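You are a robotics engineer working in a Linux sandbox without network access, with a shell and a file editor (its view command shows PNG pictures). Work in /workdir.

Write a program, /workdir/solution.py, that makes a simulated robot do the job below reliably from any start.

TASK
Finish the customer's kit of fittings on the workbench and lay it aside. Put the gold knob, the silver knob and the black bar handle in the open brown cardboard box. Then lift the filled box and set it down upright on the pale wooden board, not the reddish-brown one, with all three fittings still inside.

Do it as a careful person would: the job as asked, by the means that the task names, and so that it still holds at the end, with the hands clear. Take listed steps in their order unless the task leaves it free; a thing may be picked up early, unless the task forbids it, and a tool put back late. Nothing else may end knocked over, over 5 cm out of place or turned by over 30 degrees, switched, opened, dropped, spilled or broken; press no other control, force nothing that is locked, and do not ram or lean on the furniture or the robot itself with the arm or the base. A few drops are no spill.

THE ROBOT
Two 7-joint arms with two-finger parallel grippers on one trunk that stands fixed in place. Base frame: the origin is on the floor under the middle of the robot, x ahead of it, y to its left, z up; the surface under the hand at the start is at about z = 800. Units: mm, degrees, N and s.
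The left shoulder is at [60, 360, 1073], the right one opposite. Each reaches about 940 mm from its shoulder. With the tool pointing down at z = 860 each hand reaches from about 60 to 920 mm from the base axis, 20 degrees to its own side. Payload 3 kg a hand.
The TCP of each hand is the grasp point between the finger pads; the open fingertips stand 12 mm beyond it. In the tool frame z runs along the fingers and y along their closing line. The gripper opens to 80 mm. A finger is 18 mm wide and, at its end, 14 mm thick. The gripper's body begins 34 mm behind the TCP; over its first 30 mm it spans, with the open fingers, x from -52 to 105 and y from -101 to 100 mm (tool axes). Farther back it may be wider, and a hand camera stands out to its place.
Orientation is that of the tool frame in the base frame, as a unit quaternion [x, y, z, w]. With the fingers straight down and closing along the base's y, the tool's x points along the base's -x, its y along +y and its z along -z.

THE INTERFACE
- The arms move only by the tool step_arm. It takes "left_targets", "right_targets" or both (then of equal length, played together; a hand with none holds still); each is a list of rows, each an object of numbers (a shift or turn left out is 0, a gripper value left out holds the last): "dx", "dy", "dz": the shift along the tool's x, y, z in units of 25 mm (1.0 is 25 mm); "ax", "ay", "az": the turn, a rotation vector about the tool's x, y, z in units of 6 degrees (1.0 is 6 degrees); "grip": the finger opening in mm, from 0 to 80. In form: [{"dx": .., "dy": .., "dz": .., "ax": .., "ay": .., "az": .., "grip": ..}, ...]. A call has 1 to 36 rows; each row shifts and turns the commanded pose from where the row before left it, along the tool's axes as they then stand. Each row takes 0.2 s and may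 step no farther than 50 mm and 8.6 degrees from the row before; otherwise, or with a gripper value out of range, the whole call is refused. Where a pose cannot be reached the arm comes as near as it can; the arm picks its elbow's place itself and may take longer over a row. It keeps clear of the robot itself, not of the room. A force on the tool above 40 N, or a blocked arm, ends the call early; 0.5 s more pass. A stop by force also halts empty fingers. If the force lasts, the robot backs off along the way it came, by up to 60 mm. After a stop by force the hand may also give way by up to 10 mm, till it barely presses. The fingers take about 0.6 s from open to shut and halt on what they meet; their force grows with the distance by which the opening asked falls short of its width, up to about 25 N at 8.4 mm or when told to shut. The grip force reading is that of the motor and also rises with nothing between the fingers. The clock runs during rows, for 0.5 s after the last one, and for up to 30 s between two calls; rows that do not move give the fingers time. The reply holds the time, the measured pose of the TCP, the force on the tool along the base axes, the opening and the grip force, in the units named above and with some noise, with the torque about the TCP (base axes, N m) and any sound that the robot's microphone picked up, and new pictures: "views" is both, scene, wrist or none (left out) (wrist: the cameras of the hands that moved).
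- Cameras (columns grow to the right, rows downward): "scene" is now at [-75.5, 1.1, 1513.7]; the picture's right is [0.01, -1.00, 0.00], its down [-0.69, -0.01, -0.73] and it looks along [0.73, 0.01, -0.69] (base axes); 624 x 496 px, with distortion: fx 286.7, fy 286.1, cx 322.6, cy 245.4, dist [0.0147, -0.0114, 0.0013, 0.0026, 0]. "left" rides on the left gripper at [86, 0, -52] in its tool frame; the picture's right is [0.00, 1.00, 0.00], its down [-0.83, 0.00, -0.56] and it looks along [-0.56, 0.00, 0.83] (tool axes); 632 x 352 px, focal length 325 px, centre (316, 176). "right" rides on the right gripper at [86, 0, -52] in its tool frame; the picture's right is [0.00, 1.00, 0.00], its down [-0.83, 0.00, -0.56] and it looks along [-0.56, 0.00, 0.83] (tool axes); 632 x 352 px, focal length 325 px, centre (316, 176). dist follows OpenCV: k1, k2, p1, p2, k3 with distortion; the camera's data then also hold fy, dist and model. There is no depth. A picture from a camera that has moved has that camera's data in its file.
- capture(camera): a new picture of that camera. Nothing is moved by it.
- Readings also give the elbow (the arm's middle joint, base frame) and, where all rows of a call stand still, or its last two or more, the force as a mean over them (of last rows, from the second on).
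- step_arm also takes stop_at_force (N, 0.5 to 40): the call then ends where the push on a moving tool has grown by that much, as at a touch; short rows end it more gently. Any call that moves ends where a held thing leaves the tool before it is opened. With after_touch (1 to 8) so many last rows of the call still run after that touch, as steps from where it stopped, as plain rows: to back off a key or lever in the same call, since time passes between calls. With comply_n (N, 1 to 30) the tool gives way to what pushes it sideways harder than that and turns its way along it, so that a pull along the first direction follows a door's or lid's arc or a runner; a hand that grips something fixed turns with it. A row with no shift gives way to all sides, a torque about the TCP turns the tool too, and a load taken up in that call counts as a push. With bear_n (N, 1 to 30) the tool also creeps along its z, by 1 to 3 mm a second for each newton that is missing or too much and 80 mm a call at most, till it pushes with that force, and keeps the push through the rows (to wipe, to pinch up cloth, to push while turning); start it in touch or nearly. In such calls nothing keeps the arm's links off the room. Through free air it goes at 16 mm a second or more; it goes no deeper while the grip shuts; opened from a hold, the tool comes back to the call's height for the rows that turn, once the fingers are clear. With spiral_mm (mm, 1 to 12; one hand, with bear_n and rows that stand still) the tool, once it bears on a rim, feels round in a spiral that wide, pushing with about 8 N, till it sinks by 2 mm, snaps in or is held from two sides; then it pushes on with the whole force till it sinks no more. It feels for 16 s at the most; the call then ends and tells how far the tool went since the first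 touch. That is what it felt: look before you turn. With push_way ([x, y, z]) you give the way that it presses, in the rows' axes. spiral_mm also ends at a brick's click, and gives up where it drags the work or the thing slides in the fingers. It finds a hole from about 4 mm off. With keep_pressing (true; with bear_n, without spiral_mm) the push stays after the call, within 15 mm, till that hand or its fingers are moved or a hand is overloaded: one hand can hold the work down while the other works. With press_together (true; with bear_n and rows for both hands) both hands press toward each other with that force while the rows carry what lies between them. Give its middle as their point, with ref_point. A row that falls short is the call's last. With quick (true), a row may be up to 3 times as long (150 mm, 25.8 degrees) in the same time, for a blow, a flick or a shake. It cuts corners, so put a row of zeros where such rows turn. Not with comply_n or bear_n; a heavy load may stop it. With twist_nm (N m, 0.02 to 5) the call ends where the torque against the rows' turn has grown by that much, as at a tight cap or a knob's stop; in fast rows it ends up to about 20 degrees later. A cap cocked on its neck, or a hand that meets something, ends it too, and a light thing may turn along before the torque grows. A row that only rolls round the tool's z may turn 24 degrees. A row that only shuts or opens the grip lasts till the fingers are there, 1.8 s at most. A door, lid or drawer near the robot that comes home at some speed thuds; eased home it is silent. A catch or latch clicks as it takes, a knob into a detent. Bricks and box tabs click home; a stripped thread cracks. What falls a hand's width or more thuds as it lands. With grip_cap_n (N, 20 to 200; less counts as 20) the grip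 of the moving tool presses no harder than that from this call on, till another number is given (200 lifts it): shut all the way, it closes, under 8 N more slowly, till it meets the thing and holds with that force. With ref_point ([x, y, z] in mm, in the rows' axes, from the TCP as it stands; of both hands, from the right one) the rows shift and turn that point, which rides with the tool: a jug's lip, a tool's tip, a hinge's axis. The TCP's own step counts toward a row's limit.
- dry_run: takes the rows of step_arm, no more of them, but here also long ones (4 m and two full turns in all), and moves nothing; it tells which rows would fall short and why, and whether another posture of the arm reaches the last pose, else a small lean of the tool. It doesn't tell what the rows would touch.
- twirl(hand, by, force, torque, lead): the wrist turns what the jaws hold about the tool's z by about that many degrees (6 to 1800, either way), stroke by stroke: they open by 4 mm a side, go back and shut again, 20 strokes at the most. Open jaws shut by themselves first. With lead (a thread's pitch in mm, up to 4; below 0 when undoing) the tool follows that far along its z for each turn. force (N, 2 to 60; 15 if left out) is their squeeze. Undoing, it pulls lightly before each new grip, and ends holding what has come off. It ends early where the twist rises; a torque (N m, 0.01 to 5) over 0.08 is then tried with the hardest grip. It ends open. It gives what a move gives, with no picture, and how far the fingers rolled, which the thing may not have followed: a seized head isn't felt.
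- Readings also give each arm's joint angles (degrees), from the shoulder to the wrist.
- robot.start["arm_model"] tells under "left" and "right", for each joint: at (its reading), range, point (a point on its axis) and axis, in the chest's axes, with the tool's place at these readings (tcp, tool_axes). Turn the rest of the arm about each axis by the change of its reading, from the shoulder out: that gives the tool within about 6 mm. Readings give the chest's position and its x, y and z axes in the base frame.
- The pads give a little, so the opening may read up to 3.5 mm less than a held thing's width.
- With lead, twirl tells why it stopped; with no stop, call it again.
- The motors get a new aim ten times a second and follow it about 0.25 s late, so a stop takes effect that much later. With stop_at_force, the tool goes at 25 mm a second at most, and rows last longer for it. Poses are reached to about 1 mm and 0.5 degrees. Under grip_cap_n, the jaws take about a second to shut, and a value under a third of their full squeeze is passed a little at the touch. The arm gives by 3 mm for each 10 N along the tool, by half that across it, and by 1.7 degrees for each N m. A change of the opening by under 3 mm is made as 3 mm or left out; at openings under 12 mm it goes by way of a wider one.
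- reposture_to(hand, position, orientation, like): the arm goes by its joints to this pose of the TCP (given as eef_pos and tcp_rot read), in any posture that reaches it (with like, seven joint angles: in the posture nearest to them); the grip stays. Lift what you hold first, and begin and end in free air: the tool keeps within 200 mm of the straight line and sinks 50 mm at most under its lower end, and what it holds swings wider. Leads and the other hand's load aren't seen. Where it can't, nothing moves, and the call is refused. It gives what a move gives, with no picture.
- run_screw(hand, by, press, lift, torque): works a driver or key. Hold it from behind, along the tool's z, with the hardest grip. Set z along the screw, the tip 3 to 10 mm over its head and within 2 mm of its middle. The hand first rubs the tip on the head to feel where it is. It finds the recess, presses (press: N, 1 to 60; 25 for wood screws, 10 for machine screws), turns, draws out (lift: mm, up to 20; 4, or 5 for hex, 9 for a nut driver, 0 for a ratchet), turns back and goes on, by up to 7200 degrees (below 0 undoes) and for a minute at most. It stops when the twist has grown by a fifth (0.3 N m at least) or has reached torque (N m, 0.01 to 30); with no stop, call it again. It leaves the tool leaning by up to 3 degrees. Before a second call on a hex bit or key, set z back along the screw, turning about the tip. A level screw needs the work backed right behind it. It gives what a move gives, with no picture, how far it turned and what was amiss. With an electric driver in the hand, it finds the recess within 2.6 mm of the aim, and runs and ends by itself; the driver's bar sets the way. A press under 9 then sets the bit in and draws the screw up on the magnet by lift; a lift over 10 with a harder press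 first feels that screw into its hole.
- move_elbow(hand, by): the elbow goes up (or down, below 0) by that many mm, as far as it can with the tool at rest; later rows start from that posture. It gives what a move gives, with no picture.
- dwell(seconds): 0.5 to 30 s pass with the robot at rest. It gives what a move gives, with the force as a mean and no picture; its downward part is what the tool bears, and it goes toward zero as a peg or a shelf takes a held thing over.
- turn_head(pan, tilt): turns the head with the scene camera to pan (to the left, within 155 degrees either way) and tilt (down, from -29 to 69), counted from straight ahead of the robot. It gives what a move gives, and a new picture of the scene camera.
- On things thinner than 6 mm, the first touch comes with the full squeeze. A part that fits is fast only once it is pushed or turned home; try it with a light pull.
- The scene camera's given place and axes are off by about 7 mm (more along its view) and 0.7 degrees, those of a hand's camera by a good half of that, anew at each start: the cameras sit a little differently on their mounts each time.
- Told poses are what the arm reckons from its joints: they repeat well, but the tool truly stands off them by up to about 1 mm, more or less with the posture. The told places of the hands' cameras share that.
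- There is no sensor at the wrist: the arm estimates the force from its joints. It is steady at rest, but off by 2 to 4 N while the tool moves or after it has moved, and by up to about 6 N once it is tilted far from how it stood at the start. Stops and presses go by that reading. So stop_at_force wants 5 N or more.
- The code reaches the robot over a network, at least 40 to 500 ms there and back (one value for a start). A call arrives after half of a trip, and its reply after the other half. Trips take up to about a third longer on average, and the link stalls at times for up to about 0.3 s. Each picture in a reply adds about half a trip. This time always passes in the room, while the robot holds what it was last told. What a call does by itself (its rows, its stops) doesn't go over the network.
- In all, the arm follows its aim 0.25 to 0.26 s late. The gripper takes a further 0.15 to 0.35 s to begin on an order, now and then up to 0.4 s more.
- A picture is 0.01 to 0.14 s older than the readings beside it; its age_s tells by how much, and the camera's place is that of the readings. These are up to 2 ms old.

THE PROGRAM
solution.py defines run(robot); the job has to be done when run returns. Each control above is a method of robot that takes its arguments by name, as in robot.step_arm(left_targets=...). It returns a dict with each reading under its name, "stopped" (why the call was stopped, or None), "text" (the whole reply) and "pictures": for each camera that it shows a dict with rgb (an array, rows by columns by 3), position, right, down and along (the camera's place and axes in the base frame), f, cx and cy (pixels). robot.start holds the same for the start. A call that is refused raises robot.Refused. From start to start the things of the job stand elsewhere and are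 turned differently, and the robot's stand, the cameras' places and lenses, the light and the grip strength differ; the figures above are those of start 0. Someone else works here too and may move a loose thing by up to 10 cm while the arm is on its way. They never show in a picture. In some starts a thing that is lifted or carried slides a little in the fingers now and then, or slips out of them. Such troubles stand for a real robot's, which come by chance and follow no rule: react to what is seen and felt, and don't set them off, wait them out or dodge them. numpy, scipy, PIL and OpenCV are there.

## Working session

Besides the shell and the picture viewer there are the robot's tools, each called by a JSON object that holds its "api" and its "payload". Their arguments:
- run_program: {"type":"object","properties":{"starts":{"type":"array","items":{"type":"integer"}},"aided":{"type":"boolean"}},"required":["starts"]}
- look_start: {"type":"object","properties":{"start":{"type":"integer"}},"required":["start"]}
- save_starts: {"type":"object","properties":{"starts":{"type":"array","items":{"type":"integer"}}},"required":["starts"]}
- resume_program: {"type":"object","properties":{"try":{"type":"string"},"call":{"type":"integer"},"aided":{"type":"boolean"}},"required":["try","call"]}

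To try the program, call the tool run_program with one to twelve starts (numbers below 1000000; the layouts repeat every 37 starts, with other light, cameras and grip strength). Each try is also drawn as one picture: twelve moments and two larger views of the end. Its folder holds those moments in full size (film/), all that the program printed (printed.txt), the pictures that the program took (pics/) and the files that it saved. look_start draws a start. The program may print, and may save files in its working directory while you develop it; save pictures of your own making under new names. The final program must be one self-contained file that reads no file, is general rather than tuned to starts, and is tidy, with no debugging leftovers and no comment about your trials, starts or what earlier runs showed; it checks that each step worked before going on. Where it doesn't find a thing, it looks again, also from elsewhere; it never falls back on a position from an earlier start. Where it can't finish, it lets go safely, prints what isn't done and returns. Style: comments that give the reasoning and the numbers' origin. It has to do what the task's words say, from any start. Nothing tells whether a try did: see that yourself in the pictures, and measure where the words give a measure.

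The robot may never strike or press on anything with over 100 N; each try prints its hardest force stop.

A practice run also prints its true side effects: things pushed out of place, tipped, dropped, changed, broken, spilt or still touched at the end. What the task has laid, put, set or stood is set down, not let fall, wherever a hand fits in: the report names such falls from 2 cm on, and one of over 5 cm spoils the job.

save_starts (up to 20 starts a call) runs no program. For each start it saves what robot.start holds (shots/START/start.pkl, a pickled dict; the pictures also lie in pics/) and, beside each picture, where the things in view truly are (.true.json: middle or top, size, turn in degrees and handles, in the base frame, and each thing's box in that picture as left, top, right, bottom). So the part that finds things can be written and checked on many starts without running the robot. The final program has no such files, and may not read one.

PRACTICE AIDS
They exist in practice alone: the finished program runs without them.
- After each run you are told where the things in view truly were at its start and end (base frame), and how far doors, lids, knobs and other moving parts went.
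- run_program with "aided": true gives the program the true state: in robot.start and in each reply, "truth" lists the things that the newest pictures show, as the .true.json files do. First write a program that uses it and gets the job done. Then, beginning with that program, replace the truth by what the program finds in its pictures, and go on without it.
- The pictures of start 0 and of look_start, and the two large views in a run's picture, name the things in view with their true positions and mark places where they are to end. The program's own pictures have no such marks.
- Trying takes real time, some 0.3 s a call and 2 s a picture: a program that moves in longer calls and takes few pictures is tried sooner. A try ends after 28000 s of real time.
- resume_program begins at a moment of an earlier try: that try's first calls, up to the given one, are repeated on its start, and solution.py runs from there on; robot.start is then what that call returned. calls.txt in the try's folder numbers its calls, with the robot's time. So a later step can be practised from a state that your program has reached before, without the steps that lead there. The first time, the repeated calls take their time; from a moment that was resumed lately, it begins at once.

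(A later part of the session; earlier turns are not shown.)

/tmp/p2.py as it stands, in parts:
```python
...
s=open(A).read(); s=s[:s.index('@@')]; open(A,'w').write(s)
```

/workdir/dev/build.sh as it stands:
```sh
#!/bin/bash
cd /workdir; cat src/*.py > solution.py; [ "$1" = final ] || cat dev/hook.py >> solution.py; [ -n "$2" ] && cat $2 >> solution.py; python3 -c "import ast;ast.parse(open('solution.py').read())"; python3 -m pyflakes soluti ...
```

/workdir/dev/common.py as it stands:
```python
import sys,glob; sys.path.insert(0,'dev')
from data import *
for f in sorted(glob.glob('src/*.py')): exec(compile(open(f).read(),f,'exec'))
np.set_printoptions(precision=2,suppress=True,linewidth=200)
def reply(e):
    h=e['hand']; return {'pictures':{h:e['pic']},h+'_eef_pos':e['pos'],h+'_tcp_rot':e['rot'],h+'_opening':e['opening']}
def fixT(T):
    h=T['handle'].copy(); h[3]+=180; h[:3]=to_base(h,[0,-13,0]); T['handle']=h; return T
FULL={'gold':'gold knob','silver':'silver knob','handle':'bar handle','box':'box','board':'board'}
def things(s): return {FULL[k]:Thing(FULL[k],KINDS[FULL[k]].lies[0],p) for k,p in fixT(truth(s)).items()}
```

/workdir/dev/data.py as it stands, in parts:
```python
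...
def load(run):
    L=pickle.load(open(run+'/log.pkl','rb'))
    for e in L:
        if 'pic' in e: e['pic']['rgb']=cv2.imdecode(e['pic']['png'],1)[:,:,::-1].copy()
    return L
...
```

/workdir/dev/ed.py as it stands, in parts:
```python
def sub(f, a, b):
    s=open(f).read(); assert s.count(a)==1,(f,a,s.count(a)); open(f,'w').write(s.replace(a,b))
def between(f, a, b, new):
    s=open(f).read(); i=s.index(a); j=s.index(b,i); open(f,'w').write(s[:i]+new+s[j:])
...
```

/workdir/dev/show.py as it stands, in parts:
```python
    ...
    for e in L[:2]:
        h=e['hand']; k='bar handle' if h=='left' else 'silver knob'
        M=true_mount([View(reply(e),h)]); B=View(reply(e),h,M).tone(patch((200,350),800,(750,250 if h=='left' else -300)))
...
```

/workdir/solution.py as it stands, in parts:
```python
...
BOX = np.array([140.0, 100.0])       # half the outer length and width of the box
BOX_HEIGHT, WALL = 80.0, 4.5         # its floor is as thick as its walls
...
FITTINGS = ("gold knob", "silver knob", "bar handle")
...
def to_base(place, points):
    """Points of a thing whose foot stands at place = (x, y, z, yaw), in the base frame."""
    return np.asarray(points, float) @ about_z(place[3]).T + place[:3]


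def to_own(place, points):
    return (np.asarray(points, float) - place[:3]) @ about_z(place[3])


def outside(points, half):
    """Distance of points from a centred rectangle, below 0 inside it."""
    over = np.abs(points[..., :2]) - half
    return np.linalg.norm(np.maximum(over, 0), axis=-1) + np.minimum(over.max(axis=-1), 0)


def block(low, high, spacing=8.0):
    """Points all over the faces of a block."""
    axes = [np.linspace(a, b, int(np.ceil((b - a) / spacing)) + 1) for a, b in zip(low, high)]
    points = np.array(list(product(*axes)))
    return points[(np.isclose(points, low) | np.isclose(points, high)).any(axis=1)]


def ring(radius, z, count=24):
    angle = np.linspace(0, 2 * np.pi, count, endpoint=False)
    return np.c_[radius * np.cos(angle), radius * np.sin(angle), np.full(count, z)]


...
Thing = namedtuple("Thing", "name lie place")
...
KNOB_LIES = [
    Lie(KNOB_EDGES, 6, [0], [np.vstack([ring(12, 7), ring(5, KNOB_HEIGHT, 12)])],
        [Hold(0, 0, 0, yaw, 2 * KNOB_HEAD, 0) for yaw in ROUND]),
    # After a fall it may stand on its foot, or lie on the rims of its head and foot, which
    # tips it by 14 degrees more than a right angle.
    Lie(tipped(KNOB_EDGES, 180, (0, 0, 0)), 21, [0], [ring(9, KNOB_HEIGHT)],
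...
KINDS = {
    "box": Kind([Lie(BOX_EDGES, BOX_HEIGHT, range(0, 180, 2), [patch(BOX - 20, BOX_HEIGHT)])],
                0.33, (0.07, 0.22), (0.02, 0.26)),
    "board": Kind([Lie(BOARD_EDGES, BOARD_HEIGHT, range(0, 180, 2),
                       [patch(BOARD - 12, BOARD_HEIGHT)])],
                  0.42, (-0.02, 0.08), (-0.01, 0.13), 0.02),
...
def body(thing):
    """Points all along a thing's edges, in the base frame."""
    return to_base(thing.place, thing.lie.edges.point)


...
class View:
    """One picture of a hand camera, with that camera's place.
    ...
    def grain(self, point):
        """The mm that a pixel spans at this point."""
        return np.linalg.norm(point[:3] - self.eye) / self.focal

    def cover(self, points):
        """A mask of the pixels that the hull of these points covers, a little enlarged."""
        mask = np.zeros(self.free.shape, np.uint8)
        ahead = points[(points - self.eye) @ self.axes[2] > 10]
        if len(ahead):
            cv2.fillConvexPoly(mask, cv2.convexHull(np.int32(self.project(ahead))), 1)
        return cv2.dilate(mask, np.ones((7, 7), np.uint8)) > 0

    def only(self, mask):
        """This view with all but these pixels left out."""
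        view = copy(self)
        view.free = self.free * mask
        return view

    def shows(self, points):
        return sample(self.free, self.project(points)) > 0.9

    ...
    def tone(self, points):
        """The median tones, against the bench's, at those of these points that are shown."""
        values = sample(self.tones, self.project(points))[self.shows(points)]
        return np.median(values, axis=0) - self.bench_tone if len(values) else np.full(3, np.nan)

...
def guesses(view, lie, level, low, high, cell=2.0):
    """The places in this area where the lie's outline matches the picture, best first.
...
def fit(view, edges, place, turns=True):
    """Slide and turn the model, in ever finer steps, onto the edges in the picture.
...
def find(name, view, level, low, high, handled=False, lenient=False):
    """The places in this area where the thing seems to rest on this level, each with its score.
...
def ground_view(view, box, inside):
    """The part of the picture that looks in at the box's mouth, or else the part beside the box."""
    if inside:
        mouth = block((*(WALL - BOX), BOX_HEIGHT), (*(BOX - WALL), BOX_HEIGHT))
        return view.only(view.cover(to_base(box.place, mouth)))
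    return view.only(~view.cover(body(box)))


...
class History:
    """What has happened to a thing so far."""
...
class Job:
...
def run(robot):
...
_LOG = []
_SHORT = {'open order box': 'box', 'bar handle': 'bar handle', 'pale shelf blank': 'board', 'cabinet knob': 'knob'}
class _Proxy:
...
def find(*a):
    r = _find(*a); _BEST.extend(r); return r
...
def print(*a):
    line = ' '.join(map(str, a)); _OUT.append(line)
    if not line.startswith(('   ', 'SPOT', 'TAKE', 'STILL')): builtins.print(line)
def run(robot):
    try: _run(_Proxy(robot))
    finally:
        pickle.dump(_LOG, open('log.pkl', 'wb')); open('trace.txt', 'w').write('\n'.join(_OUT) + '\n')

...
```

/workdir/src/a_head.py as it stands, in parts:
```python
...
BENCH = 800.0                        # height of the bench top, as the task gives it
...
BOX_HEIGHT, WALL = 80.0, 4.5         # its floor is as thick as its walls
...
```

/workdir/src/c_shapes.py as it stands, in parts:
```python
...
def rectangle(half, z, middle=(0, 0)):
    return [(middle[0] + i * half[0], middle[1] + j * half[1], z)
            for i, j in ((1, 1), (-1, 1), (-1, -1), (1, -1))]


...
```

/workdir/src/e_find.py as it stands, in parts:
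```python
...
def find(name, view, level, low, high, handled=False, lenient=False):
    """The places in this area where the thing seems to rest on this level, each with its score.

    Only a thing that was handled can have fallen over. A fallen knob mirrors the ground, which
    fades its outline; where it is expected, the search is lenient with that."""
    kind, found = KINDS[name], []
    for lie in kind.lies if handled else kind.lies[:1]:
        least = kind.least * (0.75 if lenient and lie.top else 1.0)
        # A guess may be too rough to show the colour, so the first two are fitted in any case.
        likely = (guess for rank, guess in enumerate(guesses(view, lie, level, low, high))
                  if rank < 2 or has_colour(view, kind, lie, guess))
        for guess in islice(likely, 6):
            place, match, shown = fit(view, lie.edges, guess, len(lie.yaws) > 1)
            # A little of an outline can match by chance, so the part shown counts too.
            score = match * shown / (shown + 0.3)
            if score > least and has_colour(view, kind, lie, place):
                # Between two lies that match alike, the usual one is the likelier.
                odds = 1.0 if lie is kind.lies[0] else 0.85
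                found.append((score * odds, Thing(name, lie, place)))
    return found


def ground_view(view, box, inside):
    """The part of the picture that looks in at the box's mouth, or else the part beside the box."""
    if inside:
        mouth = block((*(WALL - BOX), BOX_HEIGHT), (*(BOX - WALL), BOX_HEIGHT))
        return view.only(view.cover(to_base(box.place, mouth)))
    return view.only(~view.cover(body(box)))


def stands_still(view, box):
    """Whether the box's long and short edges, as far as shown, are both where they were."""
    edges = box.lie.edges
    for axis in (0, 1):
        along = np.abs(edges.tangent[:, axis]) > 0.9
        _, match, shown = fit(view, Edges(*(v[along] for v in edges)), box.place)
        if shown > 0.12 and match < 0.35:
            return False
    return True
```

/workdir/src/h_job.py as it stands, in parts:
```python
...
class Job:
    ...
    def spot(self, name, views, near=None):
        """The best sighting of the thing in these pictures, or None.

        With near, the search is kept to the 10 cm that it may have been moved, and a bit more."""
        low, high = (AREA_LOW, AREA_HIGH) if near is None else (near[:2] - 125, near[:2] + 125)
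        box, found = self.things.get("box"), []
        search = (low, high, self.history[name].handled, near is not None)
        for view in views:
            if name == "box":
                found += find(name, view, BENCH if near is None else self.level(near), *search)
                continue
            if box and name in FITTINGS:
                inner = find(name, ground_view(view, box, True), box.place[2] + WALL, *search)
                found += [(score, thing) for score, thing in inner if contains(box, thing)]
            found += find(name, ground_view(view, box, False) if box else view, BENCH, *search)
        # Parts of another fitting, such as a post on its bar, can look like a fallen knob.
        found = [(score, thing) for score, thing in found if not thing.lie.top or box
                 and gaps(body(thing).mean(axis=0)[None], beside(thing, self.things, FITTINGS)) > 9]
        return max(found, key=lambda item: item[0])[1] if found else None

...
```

View /workdir/dev/t.png

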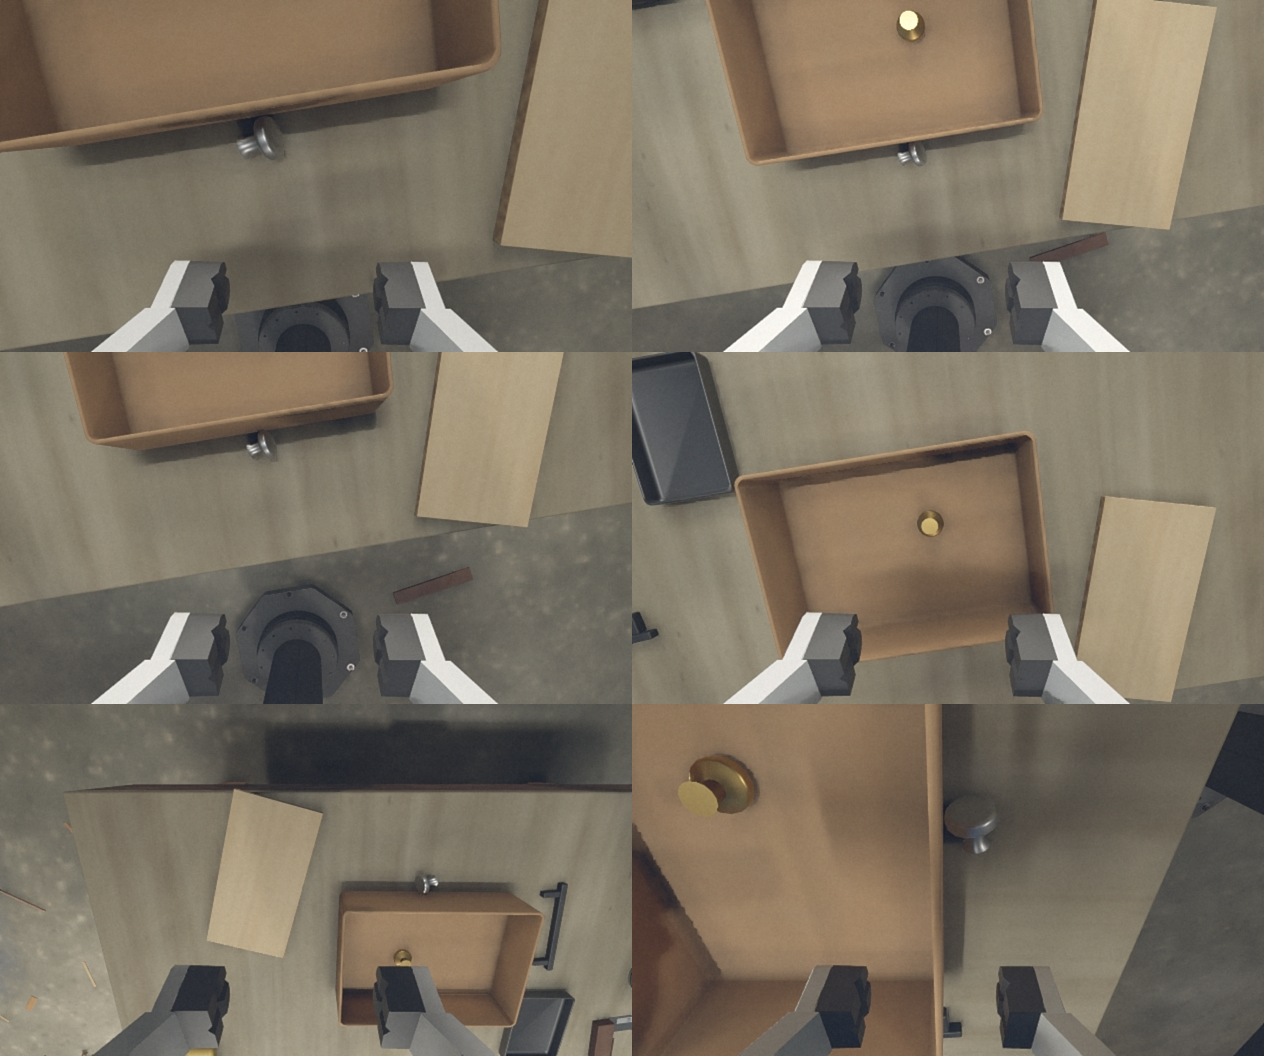

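```bash
cd /workdir && cat dev/show.py | head -40; cat > dev/t1.py <<'E'
from show import *
import solution as S
L=load('runs/032_start121')
def mouth(view,box):
    return view.cover(to_base(box.place, block((*(-BOX), BOX_HEIGHT), (*(BOX), BOX_HEIGHT))))
for i in (16,17,18,32):
    e=L[i]; v=View(reply(e),e['hand'],e['mount'],e['bench'])
    K={n:Thing(n,KINDS[n].lies[l],p) for n,(l,p) in e['known'].items()}
    for nm,g in (('hull',ground_view(v,K['box'],False)),('mouth',v.only(~mouth(v,K['box'])))):
        F=find('silver knob',g,800,np.array([540,-240]),np.array([790,0]),True,True)
        print(i,nm,[(round(float(s),2),[k for k,l in enumerate(KINDS['silver knob'].lies) if l is t.lie][0],t.place.round().tolist()) for s,t in sorted(F,key=lambda x:-x[0])[:3]])
        lie=KNOB_LIES[2]
        for gs in guesses(g,lie,800,np.array([640,-140]),np.array([690,-90]))[:2]:
            p,m,sh=fit(g,lie.edges,gs)
            print('    ',p.round(),round(m,2),round(sh,2),[g.tone(to_base(p,q)).round(2) for q in lie.patches],[g.tone(to_base(p,q)).round(2) for q in lie.ground])
E
cd dev && ./build.sh >/dev/null; cd /workdir && python3 dev/t1.py
```

```text
from common import *
def draw(v,rgb,ths,col=(0,255,0)):
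    im=rgb[:,:,::-1].copy()
    for t in ths:
        pts,_=v.outline(t.lie.edges,t.place)
        for u in v.project(to_base(t.place,pts)): cv2.circle(im,tuple(np.int32(np.round(u))),0,col,-1)
    return im
if __name__=='__main__':
  ims=[]
  for run in sorted(glob.glob('runs/007_*')):
    L=load(run); T=things(num(run))
    for e in L[:2]:
        h=e['hand']; k='bar handle' if h=='left' else 'silver knob'
        M=true_mount([View(reply(e),h)]); B=View(reply(e),h,M).tone(patch((200,350),800,(750,250 if h=='left' else -300)))
        v=View(reply(e),h,M,B); w=v.only(~v.cover(body(T['box'])))
        F=find(k,w,800,AREA_LOW,AREA_HIGH)
        good=[t for s,t in F if np.linalg.norm(t.place[:2]-T[k].place[:2])<8]; bad=[t for s,t in F if np.linalg.norm(t.place[:2]-T[k].place[:2])>30]
        if not good or bad:
            print(num(run),k,len(good),len(bad),[w.tone(to_base(T[k].place,p)) for p in T[k].lie.patches],[[w.tone(to_base(t.place,p)) for p in t.lie.patches] for t in bad[:1]])
            ims.append(draw(w,e['pic']['rgb'],bad[:1],(0,0,255)))
  while len(ims)%2: ims.append(ims[0]*0)
  cv2.imwrite('dev/t.png',np.vstack([np.hstack(ims[i:i+2]) for i in range(0,len(ims),2)]))
16 hull []
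     [ 668. -123.  800.    5.] 0.23 0.9 [array([-0.48, -0.01, -0.08], dtype=float32)] [array([-0.14, -0.01, -0.02], dtype=float32)]
     [ 655. -131.  800.  128.] 0.18 1.0 [array([-0.29, -0.02, -0.07], dtype=float32)] [array([-0.05, -0.  , -0.02], dtype=float32)]
16 mouth []
     [ 667. -123.  800.    7.] 0.25 1.0 [array([-0.48, -0.01, -0.08], dtype=float32)] [array([-0.13, -0.  , -0.03], dtype=float32)]
     [ 655. -131.  800.  128.] 0.18 1.0 [array([-0.29, -0.02, -0.07], dtype=float32)] [array([-0.11, -0.  , -0.02], dtype=float32)]
17 hull [(0.22, 2, [660.0, -110.0, 800.0, 63.0]), (0.22, 2, [660.0, -110.0, 800.0, 63.0])]
     [ 669. -122.  800.   14.] 0.28 0.66 [array([-0.4 , -0.02, -0.09], dtype=float32)] [array([ 0.05, -0.01, -0.03], dtype=float32)]
     [ 659. -129.  800.  106.] 0.22 0.81 [array([-0.22, -0.02, -0.08], dtype=float32)] [array([ 0.06, -0.  , -0.02], dtype=float32)]
17 mouth [(0.27, 2, [666.0, -120.0, 800.0, 190.0]), (0.23, 2, [660.0, -110.0, 800.0, 63.0]), (0.22, 2, [660.0, -110.0, 800.0, 63.0])]
     [ 666. -120.  800.  190.] 0.43 0.84 [array([ 0.32, -0.05, -0.15], dtype=float32)] [array([ 0.08, -0.01, -0.02], dtype=float32)]
     [ 670. -121.  800.   14.] 0.3 0.63 [array([-0.41, -0.02, -0.09], dtype=float32)] [array([ 0.03, -0.01, -0.03], dtype=float32)]
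18 hull [(0.22, 2, [658.0, -110.0, 800.0, 65.0]), (0.22, 2, [658.0, -109.0, 800.0, 65.0])]
     [ 661. -122.  800.    2.] 0.3 0.98 [array([-0.32, -0.02, -0.07], dtype=float32)] [array([-0.01, -0.01, -0.02], dtype=float32)]
     [ 658. -110.  800.   65.] 0.35 0.91 [array([-0.05, -0.04, -0.14], dtype=float32)] [array([ 0.  , -0.01, -0.03], dtype=float32)]
18 mouth [(0.26, 2, [665.0, -120.0, 800.0, 189.0])]
     [ 661. -123.  800.    2.] 0.29 1.0 [array([-0.31, -0.02, -0.07], dtype=float32)] [array([-0.15, -0.  , -0.02], dtype=float32)]
     [ 665. -120.  800.  189.] 0.39 1.0 [array([ 0.25, -0.05, -0.15], dtype=float32)] [array([-0.11, -0.01, -0.03], dtype=float32)]
32 hull [(0.23, 2, [662.0, -126.0, 800.0, 13.0])]
     [ 662. -126.  800.   13.] 0.39 0.69 [array([-0.49, -0.01, -0.09], dtype=float32)] [array([-0.02, -0.  , -0.02], dtype=float32)]
     [ 650. -140.  800.   99.] 0.05 0.86 [array([-0.42, -0.03, -0.09], dtype=float32)] [array([-0.02,  0.  , -0.01], dtype=float32)]
32 mouth [(0.26, 2, [665.0, -125.0, 800.0, 190.0])]
     [ 665. -125.  800.  190.] 0.4 1.0 [array([ 0.17, -0.05, -0.16], dtype=float32)] [array([-0.08, -0.01, -0.03], dtype=float32)]
     [ 656. -113.  800.   75.] 0.28 1.0 [array([ 0.09, -0.04, -0.15], dtype=float32)] [array([-0.04, -0.01, -0.03], dtype=float32)]
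```

```bash
cd /workdir && grep -n "box is nowhere" runs/032_start121/trace.txt; n=$(grep -n "box is nowhere" runs/032_start121/trace.txt | head -1 | cut -d: -f1); sed -n "$((n-42)),$((n+12))p" runs/032_start121/trace.txt | cut -c1-170; ls dev
```

```text
897:No use trying again now: the box is nowhere to be seen
1126:No use trying again now: the box is nowhere to be seen
   #155 t1783 l n1 [681.3, -92.4, 1096.3] op 9.7 F [0.1, -0.5, -0.7] T [0.27, 0.25, 0.01]    PIC
SPOT box [674.8 -86.4 800.  158.9] lie0 sc 0.38 err 6.9 z [800.0, 924.0] tilt 13
   #156 t1786 l n5 [673.3, -87.9, 1056.6] op 9.7 F [0.7, -0.7, -1.5] T [0.26, 0.12, -0.07]    
   #156 t1788 l n1 [673.2, -87.9, 1056.8] op 9.7 F [0.8, -0.6, -1.4] T [0.24, 0.11, -0.08]    PIC
SPOT box [799.6 -94.1 800.   41.4] lie0 sc 0.35 err 130.6 z [800.0, 924.0] tilt 13
   #157 t1793 l n16 [707.5, 16.1, 1087.3] op 9.7 F [0.3, -1.2, -0.1] T [0.2, 0.08, 0.02]    
   #157 t1794 l n1 [707.5, 16.1, 1087.2] op 9.7 F [0.4, -1.2, -0.1] T [0.19, 0.08, 0.01]    PIC
SPOT box none
   #158 t1800 l n16 [573.3, -147.7, 1098.0] op 9.7 F [0.2, -0.1, -0.1] T [0.16, 0.1, -0.04]    
   #158 t1802 l n1 [573.4, -147.6, 1097.8] op 9.7 F [0.3, -0.1, -0.1] T [0.15, 0.09, -0.04]    PIC
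SPOT box [675.6 -91.8 800.  158.5] lie0 sc 0.34 err 6.9 z [800.0, 924.0] tilt 13
   #159 t1805 l n6 [674.0, -94.0, 1055.8] op 9.7 F [0.3, -0.5, 0.0] T [0.09, 0.05, 0.03]    
   #159 t1806 l n1 [673.8, -94.0, 1055.8] op 9.7 F [0.3, -0.6, 0.1] T [0.09, 0.06, 0.02]    PIC
SPOT box [799.9 -98.8 800.   41.4] lie0 sc 0.34 err 131.2 z [800.0, 924.0] tilt 13
   dry: left hand would fall short: row 2 (row 2: the arm is stretched; short by 18.0 mm and 41.0 degrees; another posture of the arm reaches the last pose)
   dry: left hand would fall short: row 1, 2, 3 (row 1: the arm is stretched; short by 2.0 mm and 7.0 degrees; another posture of the arm reaches the last pos
   #160 t1814 l n19 [676.1, -26.2, 1088.2] op 9.7 F [0.7, -2.1, -1.7] T [0.24, 0.0, -0.06]    
   #160 t1815 l n1 [676.1, -26.2, 1088.2] op 9.7 F [0.8, -2.2, -1.7] T [0.23, 0.01, -0.05]    PIC
SPOT box [ 696.  -129.2  800.   150.7] lie0 sc 0.40 err 47.6 z [800.0, 924.0] tilt 13
   dry: left hand would fall short: row 2, 3 (row 2: the arm is stretched; short by 38.0 mm and 44.0 degrees; another posture of the arm reaches the last pose
   dry: left hand would fall short: row 2, 3 (row 2: the arm is stretched; short by 15.0 mm and 18.0 degrees; another posture of the arm reaches the last pose
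   dry: left hand would fall short: row 2, 3 (row 2: the arm is stretched; short by 38.0 mm and 41.0 degrees; another posture of the arm reaches the last pose
   dry: left hand would fall short: row 2 (row 2: the arm is stretched; short by 7.0 mm and 8.0 degrees; another posture of the arm reaches the last pose)
   #161 t1820 l n4 [651.7, -65.0, 1128.0] op 9.7 F [1.2, -1.8, -0.7] T [0.3, 0.15, 0.13]    
   #161 t1821 l n1 [651.8, -64.9, 1128.0] op 9.7 F [1.2, -1.8, -0.6] T [0.29, 0.15, 0.12]    PIC
SPOT box [ 668.6 -162.7  800.   150.8] lie0 sc 0.35 err 72.7 z [800.0, 924.0] tilt 13
   dry: left hand would fall short: row 1, 2, 3 (row 1: the arm is stretched; short by 4.0 mm and 4.0 degrees; another posture of the arm reaches the last pos
   dry: left hand would fall short: row 1, 2, 3 (row 1: the arm is stretched; short by 15.0 mm and 14.0 degrees; another posture of the arm reaches the last p
   dry: left hand would fall short: row 1, 2, 3 (row 1: the arm is stretched; short by 5.0 mm and 4.0 degrees; another posture of the arm reaches the last pos
   dry: left hand would fall short: row 1, 2, 3 (row 1: the arm is stretched; short by 15.0 mm and 13.0 degrees; another posture of the arm reaches the last p
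   #162 t1827 l n8 [567.0, 152.2, 1097.3] op 9.5 F [0.2, -1.4, -0.5] T [0.24, -0.15, -0.06]    
   #162 t1828 l n1 [567.1, 152.1, 1097.4] op 9.5 F [0.2, -1.3, -0.6] T [0.24, -0.15, -0.06]    PIC
SPOT box none
   #163 t1834 l n18 [804.0, 152.2, 1096.3] op 9.5 F [-0.5, -0.2, -1.3] T [0.21, 0.12, 0.0]    
   #163 t1836 l n1 [803.9, 152.1, 1096.4] op 9.5 F [-0.5, -0.2, -1.1] T [0.19, 0.13, -0.01]    PIC
SPOT box none
   #164 t1841 l n12 [572.9, 453.1, 1094.8] op 9.5 F [0.5, -1.4, -0.5] T [0.22, 0.26, 0.12]    
   #164 t1842 l n1 [573.1, 452.8, 1094.7] op 9.5 F [0.4, -1.6, -0.5] T [0.25, 0.25, 0.13]    PIC
SPOT box none
   #165 t1846 l n8 [802.8, 452.0, 1097.3] op 9.5 F [-0.6, -0.4, -1.4] T [0.14, 0.01, -0.02]    
   #165 t1847 l n1 [802.7, 452.2, 1097.5] op 9.5 F [-0.6, -0.4, -1.3] T [0.14, 0.02, -0.02]    PIC
SPOT box none
No use trying again now: the box is nowhere to be seen
   #166 t1850 l n5 [802.7, 452.2, 1097.5] op 9.5 F [-0.6, -0.4, -1.3] T [0.15, 0.02, -0.01]    
   #166 t1858 l n36 [773.9, 136.3, 1097.2] op 9.5 F [1.4, -0.6, 0.5] T [0.15, 0.29, 0.0]    
   #166 t1860 l n4 [771.7, 118.1, 1096.9] op 9.5 F [0.0, -1.1, -1.1] T [0.3, 0.16, -0.11]    
   #166 t1868 l n36 [772.6, 118.0, 972.9] op 9.5 F [0.5, -1.5, -0.2] T [0.18, 0.14, 0.13] guard   
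   #166 t1876 l n36 [773.0, 118.5, 849.0] op 9.5 F [0.9, -1.5, 2.1] T [0.36, 0.28, 0.09] guard   
   #166 t1878 l n4 [773.1, 118.5, 834.8] op 9.7 F [-0.2, -0.6, 1.9] T [0.18, 0.27, -0.08] guard   
   #166 t1886 l n36 [772.6, 118.2, 816.9] op 9.7 F [0.4, -1.8, 1.2] T [0.22, 0.25, 0.06] guard   
   #166 t1889 l n18 [773.1, 118.2, 816.8] op 9.7 F [0.6, -1.6, -0.1] T [0.2, 0.26, 0.0] guard stopped in row 10 (left hand): the force on the tool changed by as much as w
   #166 t1891 l n4 [773.0, 118.0, 816.7] op 24.5 F [0.7, -1.9, -0.9] T [0.19, 0.15, 0.04]    
   #166 t1894 l n7 [772.2, 118.5, 929.7] op 24.5 F [-0.3, -1.0, 0.0] T [0.23, 0.08, 0.14]    
   #166 t1897 l n9 [646.4, -3.4, 1096.1] op 24.5 F [1.1, -2.1, -0.9] T [0.17, 0.03, -0.01]    
   #166 t1898 l n1 [646.5, -3.4, 1096.1] op 24.5 F [0.6, -2.3, -0.5] T [0.16, 0.01, 0.06]    PIC
build.sh
cal.pkl
cal.py
cal2.py
cal3.py
clut.py
col.py
col2.py
common.py
d30.py
d31.py
data.py
det.pkl
det.py
det2.py
e1.py
e10.py
e11.py
e2.py
e3.py
e4.py
e5.py
e6.py
e7.py
e8.py
e9.py
ed.py
fing.py
hook.py
lib0.py
lint.py
list.py
lost.py
lyfit.py
lyfit2.py
lyfit3.py
lyfit4.py
lyfit5.py
lyfit6.py
lying.py
lyset.pkl
lyset.py
lytrue.pkl
lytrue.py
m0.png
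m1.png
m2.png
m3.png
m4.png
m5.png
m6.png
meas.py
miss.py
mont.py
mount.pkl
p.py
ph.pkl
ph.py
ph2.py
ph3.py
ph4.py
ph5.pkl
ph5.py
ph6.py
pics.py
plan0.py
plan1.py
plan2.py
prof.py
shift.py
show.py
slips.py
sum.py
t.png
t1.py
t2.png
tile.py
zoom.py
```

```bash
cd /workdir && cat runs/032_start133/printed.txt | uniq -c | head -70
```

```text
      1 Shifting the box, to get the gold knob into it.
      1 DROP gold knob tip [621. 158. 940. -90.  57.] own [-68. 158. 140.]
      1 Trying again: dropped for practice
      4 The gold knob has fallen over; standing it up.
      1 DROP silver knob tip [ 593. -162.  940.   90.   52.] own [ -98. -162.  140.]
      1 Trying again: dropped for practice
      1 No use trying again now: the silver knob is nowhere to be seen
      1 DROP bar handle tip [669. 220. 940. -88. -35.] own [-18. 219. 140.]
      1 Trying again: dropped for practice
      9 Trying again: the bar handle isn't where it was
      1 No use trying again now: the silver knob is nowhere to be seen
     10 Trying again: the bar handle isn't where it was
      1 No use trying again now: the silver knob is nowhere to be seen
      1 Shifting the box, to get the bar handle into it.
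      1 Trying again: the hand met something over the box
      1 Shifting the box, to get the bar handle into it.
      1 Trying again: the hand met something over the box
      1 Shifting the box, to get the bar handle into it.
      1 Trying again: the hand met something over the box
      1 Shifting the box, to get the bar handle into it.
      1 Trying again: the hand met something over the box
      6 Shifting the box, to get the bar handle into it.
      1 Not done: the silver knob isn't in the box; the bar handle isn't in the box; the box doesn't stand on the pale board
```

```bash
cd /workdir && n=$(grep -n "DROP bar" runs/032_start133/trace.txt | head -1 | cut -d: -f1); sed -n "$((n)),$((n+60))p" runs/032_start133/trace.txt | cut -c1-150 | grep -v "T \[[^]]*\]    $"; echo; n=$(grep -n "met something over the box" runs/032_start133/trace.txt | head -1 | cut -d: -f1); sed -n "$((n-25)),$((n+3))p" runs/032_start133/trace.txt | cut -c1-150 | grep -v "T \[[^]]*\]    $"; grep -n "DROP" runs/032_start121/trace.txt; grep -n "lost what\|slipped" runs/032_start121/trace.txt; cat dev/lying.py dev/lyset.py | head -70
```

```text
DROP bar handle tip [669. 220. 940. -88. -35.] own [-18. 219. 140.]
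Trying again: dropped for practice
   #55 t651 l n1 [687.9, -1.6, 1055.4] op 25.0 F [-0.5, 1.9, -3.8] T [-0.1, -0.24, -0.08]    PIC
SPOT box [689.4   0.5 800.    0.6] lie0 sc 0.54 err 1.6 z [800.0, 880.0] tilt 0
SPOT gold knob [669.9 -29.8 804.5   0. ] lie0 sc 0.39 err 1.2 z [804.0, 830.0] tilt 0
   #56 t656 l n1 [650.8, 219.2, 956.7] op 25.0 F [-1.5, 1.2, -3.5] T [-0.17, -0.42, -0.31]    PIC
SPOT bar handle [665.3 149.8 800.  265.6] lie0 sc 0.41 err 13.1 z [800.0, 897.0] tilt 33
   #57 t661 l n1 [647.1, 149.4, 956.2] op 25.0 F [0.4, 1.1, -3.8] T [-0.17, -0.21, -0.22]    PIC
SPOT bar handle [663.3 148.  800.  265. ] lie0 sc 0.44 err 15.8 z [800.0, 897.0] tilt 33
STILL True [[0.45, 0.41], [0.0, 0.0]]
TAKE bar handle left [-42.    0.   14.4   0.   20. ]
   #58 t669 l n1 [667.4, 189.6, 929.9] op 25.0 F [-1.5, -0.2, -1.9] T [-0.1, -0.31, -0.1]    PIC
STILL True [[0.56, 0.17], [0.0, 0.0]]
Trying again: the bar handle isn't where it was
   #59 t675 l n1 [687.4, -0.9, 1056.5] op 25.0 F [-1.2, 0.2, -2.8] T [-0.01, -0.42, -0.1]    PIC
SPOT box [689.6   0.4 800.    0.6] lie0 sc 0.53 err 1.5 z [800.0, 880.0] tilt 0
SPOT gold knob [669.9 -30.  804.5   0. ] lie0 sc 0.42 err 1.0 z [804.0, 830.0] tilt 0
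   #60 t680 l n1 [652.5, 144.1, 957.4] op 25.0 F [1.3, -1.1, -3.1] T [0.09, -0.16, 0.03]    PIC
SPOT bar handle [662.4 149.  800.  264.3] lie0 sc 0.42 err 15.6 z [800.0, 897.0] tilt 33
STILL True [[0.46, 0.41], [0.0, 0.0]]
TAKE bar handle left [-42.    0.   14.4   0.   20. ]
   #61 t688 l n1 [666.7, 191.1, 930.2] op 25.0 F [-1.8, -0.1, 0.6] T [-0.28, -0.47, -0.32]    PIC
STILL True [[0.55, 0.16], [0.0, 0.0]]
Trying again: the bar handle isn't where it was
   #62 t694 l n1 [688.7, -0.7, 1057.1] op 25.0 F [-1.4, 1.4, -0.7] T [-0.1, -0.19, 0.01]    PIC
SPOT box [689.4   1.1 800.    0.6] lie0 sc 0.54 err 2.1 z [800.0, 880.0] tilt 0
SPOT gold knob [670.1 -29.4 804.5   0. ] lie0 sc 0.41 err 1.6 z [804.0, 830.0] tilt 0
   #63 t699 l n1 [651.1, 144.7, 956.5] op 25.0 F [-0.2, -0.8, -2.9] T [0.13, -0.23, 0.03]    PIC
SPOT bar handle [662.9 149.  800.  264.7] lie0 sc 0.43 err 15.2 z [800.0, 897.0] tilt 33
STILL True [[0.42, 0.41], [0.0, 0.0]]
TAKE bar handle left [-42.    0.   14.4   0.   20. ]
   #64 t707 l n1 [667.3, 190.2, 929.8] op 25.0 F [-1.9, 0.4, -0.6] T [-0.13, -0.24, -0.21]    PIC
STILL True [[0.56, 0.17], [0.0, 0.0]]
Trying again: the bar handle isn't where it was
   #65 t713 l n1 [688.1, -0.4, 1056.4] op 25.0 F [-0.3, -0.6, -2.1] T [0.04, -0.1, -0.12]    PIC
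SPOT box [689.3   0.5 800.    0.6] lie0 sc 0.54 err 1.7 z [800.0, 880.0] tilt 0
SPOT gold knob [669.8 -29.7 804.5   0. ] lie0 sc 0.41 err 1.4 z [804.0, 830.0] tilt 0
   #66 t719 l n1 [652.3, 144.1, 956.8] op 25.0 F [-1.5, -2.0, -2.8] T [0.21, -0.38, -0.17]    PIC

   #137 t1218 l n1 [686.2, 148.0, 957.0] op 25.0 F [-2.5, 0.3, -0.4] T [-0.15, -0.36, -0.06]    PIC
SPOT bar handle [685.5 148.8 800.  282. ] lie0 sc 0.40 err 15.7 z [800.0, 897.0] tilt 33
STILL True [[0.44, 0.39], [0.0, 0.0]]
   dry: left hand would fall short: row 6, 7 (row 6: joint 1 at its end (1 is at the shoulder); short by 43.0 mm and 0.0 degrees; another posture of t
   dry: left hand would fall short: row 6, 7 (row 6: joint 1 at its end (1 is at the shoulder); short by 41.0 mm and 0.0 degrees; another posture of t
   dry: left hand would fall short: row 6, 7 (row 6: joint 1 at its end (1 is at the shoulder); short by 52.0 mm and 0.0 degrees; another posture of t
   dry: left hand would fall short: row 7, 8 (row 7: joint 1 at its end (1 is at the shoulder); short by 54.0 mm and 0.0 degrees; another posture of t
   dry: left hand would fall short: row 7, 8 (row 7: joint 1 at its end (1 is at the shoulder); short by 51.0 mm and 0.0 degrees; another posture of t
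   dry: left hand would fall short: row 7, 8 (row 7: joint 1 at its end (1 is at the shoulder); short by 37.0 mm and 0.0 degrees; another posture of t
   dry: left hand would fall short: row 5, 6, 7, 8 (row 5: joint 1 at its end (1 is at the shoulder); short by 32.0 mm and 38.0 degrees; another postu
   dry: left hand would fall short: row 5, 6, 7, 8 (row 5: joint 1 at its end (1 is at the shoulder); short by 29.0 mm and 33.0 degrees; another postu
   dry: left hand would fall short: row 5, 7, 8 (row 5: joint 1 at its end (1 is at the shoulder); short by 27.0 mm and 35.0 degrees; another posture 
   #138 t1226 l n1 [559.5, 290.0, 1209.0] op 25.0 F [-1.6, 0.1, -0.9] T [-0.36, -0.19, -0.21]    PIC
   #139 t1230 r n1 [560.1, -290.0, 1210.2] op 46.3 F [-0.5, -2.6, 0.7] T [0.25, 0.07, 0.03]    PIC
Shifting the box, to get the bar handle into it.
TAKE box left [-3.5 97.8 51.   0.   0. ]
   #140 t1241 l n1 [687.8, 99.3, 930.3] op 40.0 F [-2.3, 1.2, -2.0] T [-0.51, -0.42, -0.11]    PIC
STILL True [[0.69, 0.48], [0.0, 0.0]]
   #141 t1244 l n21 [686.7, 97.7, 896.0] op 40.0 F [-1.7, 0.8, -1.4] T [-0.28, -0.5, 0.04] guard stopped in row 12 (left hand): the force on the tool 
Trying again: the hand met something over the box
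   dry: left hand would fall short: row 2, 3 (row 2: joint 1 at its end (1 is at the shoulder); short by 43.0 mm and 30.0 degrees; another posture of 
36:DROP gold knob tip [ 712.  105.  930. -179.   20.] own [210.  76. 130.]
94:DROP silver knob tip [ 637. -142.  940.  140.   57.] own [-39. 146. 140.]
163:DROP bar handle tip [ 747.  114.  930. -172.   20.] own [220.  41. 130.]
1129:The bar handle can't be brought back: the left hand lost what it held
from show import *
# all views with a truly tipped knob in sight: scores of the lying model near the truth
for run in sorted(sum((glob.glob(f'runs/{a}') for a in sys.argv[1:]),[])):
    L=load(run); n=0
    for i,e in enumerate(L):
        if 'box' not in e['known']: continue
        for t in e['truth'] or []:
            if 'knob' not in t['name'] or t['tilt']<40 or t['centre'][2]<790: continue
            v=View(reply(e),e['hand'],e['mount'],e['bench']); c=np.array(t['centre']); box=Thing('box',KINDS['box'].lies[0],e['known']['box'][1])
            inside=outside(to_own(box.place,c),BOX)<0; w=ground_view(v,box,inside); z=800+WALL*inside
            if not w.shows(c[None])[0] or v.grain(c)>1.5: continue
            lie=KNOB_LIES[2]; G=guesses(w,lie,z,c[:2]-25,c[:2]+25)[:6]
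            if not len(G): continue
            p,m,s=max((fit(w,lie.edges,g) for g in G),key=lambda x:x[1]); n+=1
            if n<=7: print(run[5:],i,'in ' if inside else 'out',f'grain {v.grain(c):.2f}',c[:2],p[[0,1,3]].round(),f'm {m:.2f} s {s:.2f}',w.tone(to_base(p,lie.patches[0])),[x for x in e['spots']][:1] and e['spots'][0][0])
from show import *
# collect views with a truly tipped knob
S=[]
for run in sorted(glob.glob('runs/01[2-9]_*')+glob.glob('runs/02*')):
    try: L=load(run)
    except Exception: continue
    for i,e in enumerate(L):
        if 'known' not in e or 'box' not in e['known']: continue
        for t in e['truth'] or []:
            if 'knob' not in t['name'] or t['tilt']<40 or t['centre'][2]<790 or t['centre'][2]>830: continue
            v=View(reply(e),e['hand'],e['mount'],e['bench']); c=np.array(t['centre']); box=Thing('box',KINDS['box'].lies[0],e['known']['box'][1])
            inside=outside(to_own(box.place,c),BOX)<0; w=ground_view(v,box,inside)
            if w.shows(c+ring(14,0)).mean()<0.8 or v.grain(c)>1.3: continue
            S.append(dict(run=run,i=i,e=e,t=t,inside=inside,box=box.place))
pickle.dump(S,open('dev/lyset.pkl','wb'))
from collections import Counter
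C=Counter((s['run'][5:],tuple(s['t']['centre']),s['t']['tilt'],s['t']['yaw'],bool(s['inside'])) for s in S)
for k,n in C.items(): print(k,n)
print(S[0]['t'])
```

```bash
cd /workdir && cat dev/common.py | head -30; cat dev/ed.py; cat > dev/t2.py <<'E'
from show import *
from multiprocessing import Pool
import solution as S
class J:
    def __init__(s,K): s.things=K; s.history={n:History() for n in KINDS}
    spot=Job.spot; level=Job.level
def one(run):
    out=[]
    try: L=load(run)
    except Exception: return out
    seen={}
    for i,e in enumerate(L):
        if 'known' not in e or 'box' not in e['known']: continue
        T=[t for t in e['truth'] or [] if 'knob' in t['name']]
        B=[t for t in e['truth'] or [] if 'order box' in t['name']]
        if B and (B[0]['tilt']>2 or np.linalg.norm(np.array(B[0]['centre'][:2])-e['known']['box'][1][:2])>8): continue
        for t in T:
            if t['tilt']<40 or t['tilt']>130 or not 790<t['centre'][2]<830: continue
            key=tuple(t['centre']); 
            v=View(reply(e),e['hand'],e['mount'],e['bench']); c=np.array(t['centre'])
            K={n:Thing(n,KINDS[n].lies[l],p) for n,(l,p) in e['known'].items() if n=='box'}
            inside=outside(to_own(K['box'].place,c),BOX)<0
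            m=v.cover(to_base(K['box'].place, block((*(-BOX), BOX_HEIGHT), (*(BOX), BOX_HEIGHT))))
            if v.only(m if inside else ~m).shows(c+ring(14,0)).mean()<0.8 or v.grain(c)>1.3: continue
            seen[key]=seen.get(key,0)+1
            if seen[key]>4: continue
            j=J(K)
            for h in j.history.values(): h.handled=True
            res=[]
            for n in FITTINGS[:2]:
                th=j.spot(n,[v],np.array([*c,0]))
                if th:
                    mid=(body(th).max(axis=0)+body(th).min(axis=0))/2
                    d=[np.linalg.norm(mid[:2]-x['centre'][:2]) for x in T]
                    k=int(np.argmin(d))
                    res.append(('ok' if d[k]<5 and th.lie is KNOB_LIES[2] else 'off') if T[k] is t and d[k]<25 else 'other' if d[k]<25 else 'false')
            out.append((run[5:],i,bool(inside),round(float(outside(to_own(K['box'].place,c),BOX))),'ok' if 'ok' in res else 'off' if 'off' in res else 'miss','false' in res))
    return out
if __name__=='__main__':
    R=sum(Pool(8).map(one,sorted(glob.glob('runs/01[2-9]_*')+glob.glob('runs/0[23]*'))),[])
    from collections import Counter
    print(Counter((r[2],r[4]) for r in R), sum(r[5] for r in R))
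    pickle.dump(R,open(sys.argv[1],'wb'))
E
nproc; dev/build.sh final; time python3 dev/t2.py dev/r0.pkl
```

```text
import sys,glob; sys.path.insert(0,'dev')
from data import *
for f in sorted(glob.glob('src/*.py')): exec(compile(open(f).read(),f,'exec'))
np.set_printoptions(precision=2,suppress=True,linewidth=200)
def reply(e):
    h=e['hand']; return {'pictures':{h:e['pic']},h+'_eef_pos':e['pos'],h+'_tcp_rot':e['rot'],h+'_opening':e['opening']}
def fixT(T):
    h=T['handle'].copy(); h[3]+=180; h[:3]=to_base(h,[0,-13,0]); T['handle']=h; return T
FULL={'gold':'gold knob','silver':'silver knob','handle':'bar handle','box':'box','board':'board'}
def things(s): return {FULL[k]:Thing(FULL[k],KINDS[FULL[k]].lies[0],p) for k,p in fixT(truth(s)).items()}
def sub(f, a, b):
    s=open(f).read(); assert s.count(a)==1,(f,a,s.count(a)); open(f,'w').write(s.replace(a,b))
def between(f, a, b, new):
    s=open(f).read(); i=s.index(a); j=s.index(b,i); open(f,'w').write(s[:i]+new+s[j:])
A,B,C,D,E,F,G,H=('src/'+n for n in ('a_head.py','b_geom.py','c_shapes.py','d_view.py','e_find.py','f_plan.py','g_arm.py','h_job.py'))
2
1500 solution.py
Counter({(False, 'ok'): 99, (True, 'ok'): 44, (True, 'miss'): 12, (False, 'miss'): 7, (False, 'off'): 5, (True, 'off'): 1}) 29
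real	0m55.751s
user	1m43.392s
sys	0m2.762s
```

```bash
cd /workdir && cp -r src keep/src_032 && cat > dev/p.py <<'E'
import sys; sys.path.insert(0,'dev')
from ed import *
between(E,'def ground_view','def stands_still','''def ground_view(view, box, inside):
    """The part of the picture that looks in at the box's mouth, or else the part beside that."""
    half = BOX - WALL * inside
    mouth = view.cover(to_base(box.place, rectangle(half, BOX_HEIGHT)))
    return view.only(mouth if inside else ~mouth)


''')
sub(H,'''            found += find(name, ground_view(view, box, False) if box else view, BENCH, *search)
''','''            if box:
                # A fitting may lie before a wall of the box; the board can only be under it.
                view = (ground_view(view, box, False) if name in FITTINGS
                        else view.only(~view.cover(body(box))))
            found += find(name, view, BENCH, *search)
''')
E
python3 dev/p.py; dev/build.sh final; python3 dev/t2.py dev/r1.pkl
cat > dev/p.py <<'E'
import sys; sys.path.insert(0,'dev')
from ed import *
sub(E,'''        for guess in islice(likely, 6):
''','''        starts = list(islice(likely, 6))
        if lie.top and len(lie.yaws) > 1:
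            # The head of a lying knob shows more plainly than the side on which its stem is.
            starts += [guess + [0, 0, 0, 180] for guess in starts[:2]]
        for guess in starts:
''')
E
python3 dev/p.py; dev/build.sh final; python3 dev/t2.py dev/r2.pkl; python3 - <<'E'
import pickle
R=[pickle.load(open(f'dev/r{i}.pkl','rb')) for i in range(3)]
for a,b,c in zip(*R):
    if len({x[4:] for x in (a,b,c)})>1 or c[4]!='ok': print(a,b[4:],c[4:])
E
```

```text
1503 solution.py
Counter({(False, 'ok'): 100, (True, 'ok'): 44, (True, 'miss'): 12, (False, 'off'): 6, (False, 'miss'): 5, (True, 'off'): 1}) 30
1507 solution.py
Counter({(False, 'ok'): 101, (True, 'ok'): 44, (True, 'miss'): 12, (False, 'off'): 6, (False, 'miss'): 4, (True, 'off'): 1}) 36
('019_start30', 12, False, 209, 'ok', False) ('ok', False) ('ok', True)
('019_start30', 16, False, 209, 'ok', False) ('ok', False) ('ok', True)
('019_start30', 20, False, 209, 'ok', False) ('ok', False) ('ok', True)
('020_start31', 16, True, -80, 'miss', True) ('miss', True) ('miss', True)
('020_start31', 17, True, -76, 'miss', True) ('miss', True) ('miss', True)
('020_start31', 19, True, -76, 'miss', True) ('miss', True) ('miss', True)
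('021_start30', 5, False, 209, 'ok', False) ('ok', False) ('ok', True)
('021_start30', 6, False, 209, 'off', True) ('off', True) ('off', True)
('021_start30', 8, False, 209, 'ok', False) ('ok', False) ('ok', True)
('021_start30', 9, False, 209, 'off', False) ('off', False) ('off', False)
('023_start30', 5, False, 208, 'ok', False) ('ok', False) ('ok', True)
('024_start35', 17, True, -29, 'miss', True) ('miss', True) ('miss', True)
('024_start35', 199, True, -27, 'miss', True) ('miss', True) ('miss', True)
('024_start35', 204, True, -28, 'miss', True) ('miss', True) ('miss', True)
('024_start35', 209, True, -28, 'miss', True) ('miss', True) ('miss', True)
('024_start35', 214, True, -28, 'miss', True) ('miss', True) ('miss', True)
('024_start42', 22, False, 16, 'miss', False) ('ok', False) ('ok', False)
('024_start42', 37, False, 16, 'miss', True) ('off', False) ('off', False)
('025_start35', 26, False, 125, 'miss', False) ('miss', False) ('miss', False)
('025_start36', 15, True, -20, 'miss', False) ('miss', False) ('miss', False)
('025_start42', 15, False, 31, 'off', False) ('off', False) ('off', False)
('030_start36', 17, True, -57, 'miss', False) ('miss', False) ('miss', False)
('030_start36', 32, True, -56, 'off', False) ('off', False) ('off', False)
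('030_start42', 16, False, 32, 'ok', False) ('ok', True) ('ok', True)
('030_start42', 21, False, 145, 'miss', True) ('miss', True) ('miss', True)
('030_start42', 24, False, 145, 'miss', True) ('miss', True) ('miss', True)
('030_start45', 38, True, -74, 'miss', True) ('miss', True) ('miss', True)
('030_start45', 39, True, -74, 'miss', True) ('miss', True) ('miss', True)
('032_start114', 37, False, 60, 'miss', False) ('miss', False) ('miss', False)
('032_start115', 26, False, 52, 'off', False) ('off', False) ('off', False)
('032_start121', 16, False, 18, 'miss', False) ('miss', False) ('ok', False)
('032_start125', 15, False, 96, 'ok', False) ('ok', True) ('ok', True)
('032_start133', 22, False, 94, 'off', False) ('off', False) ('off', False)
```

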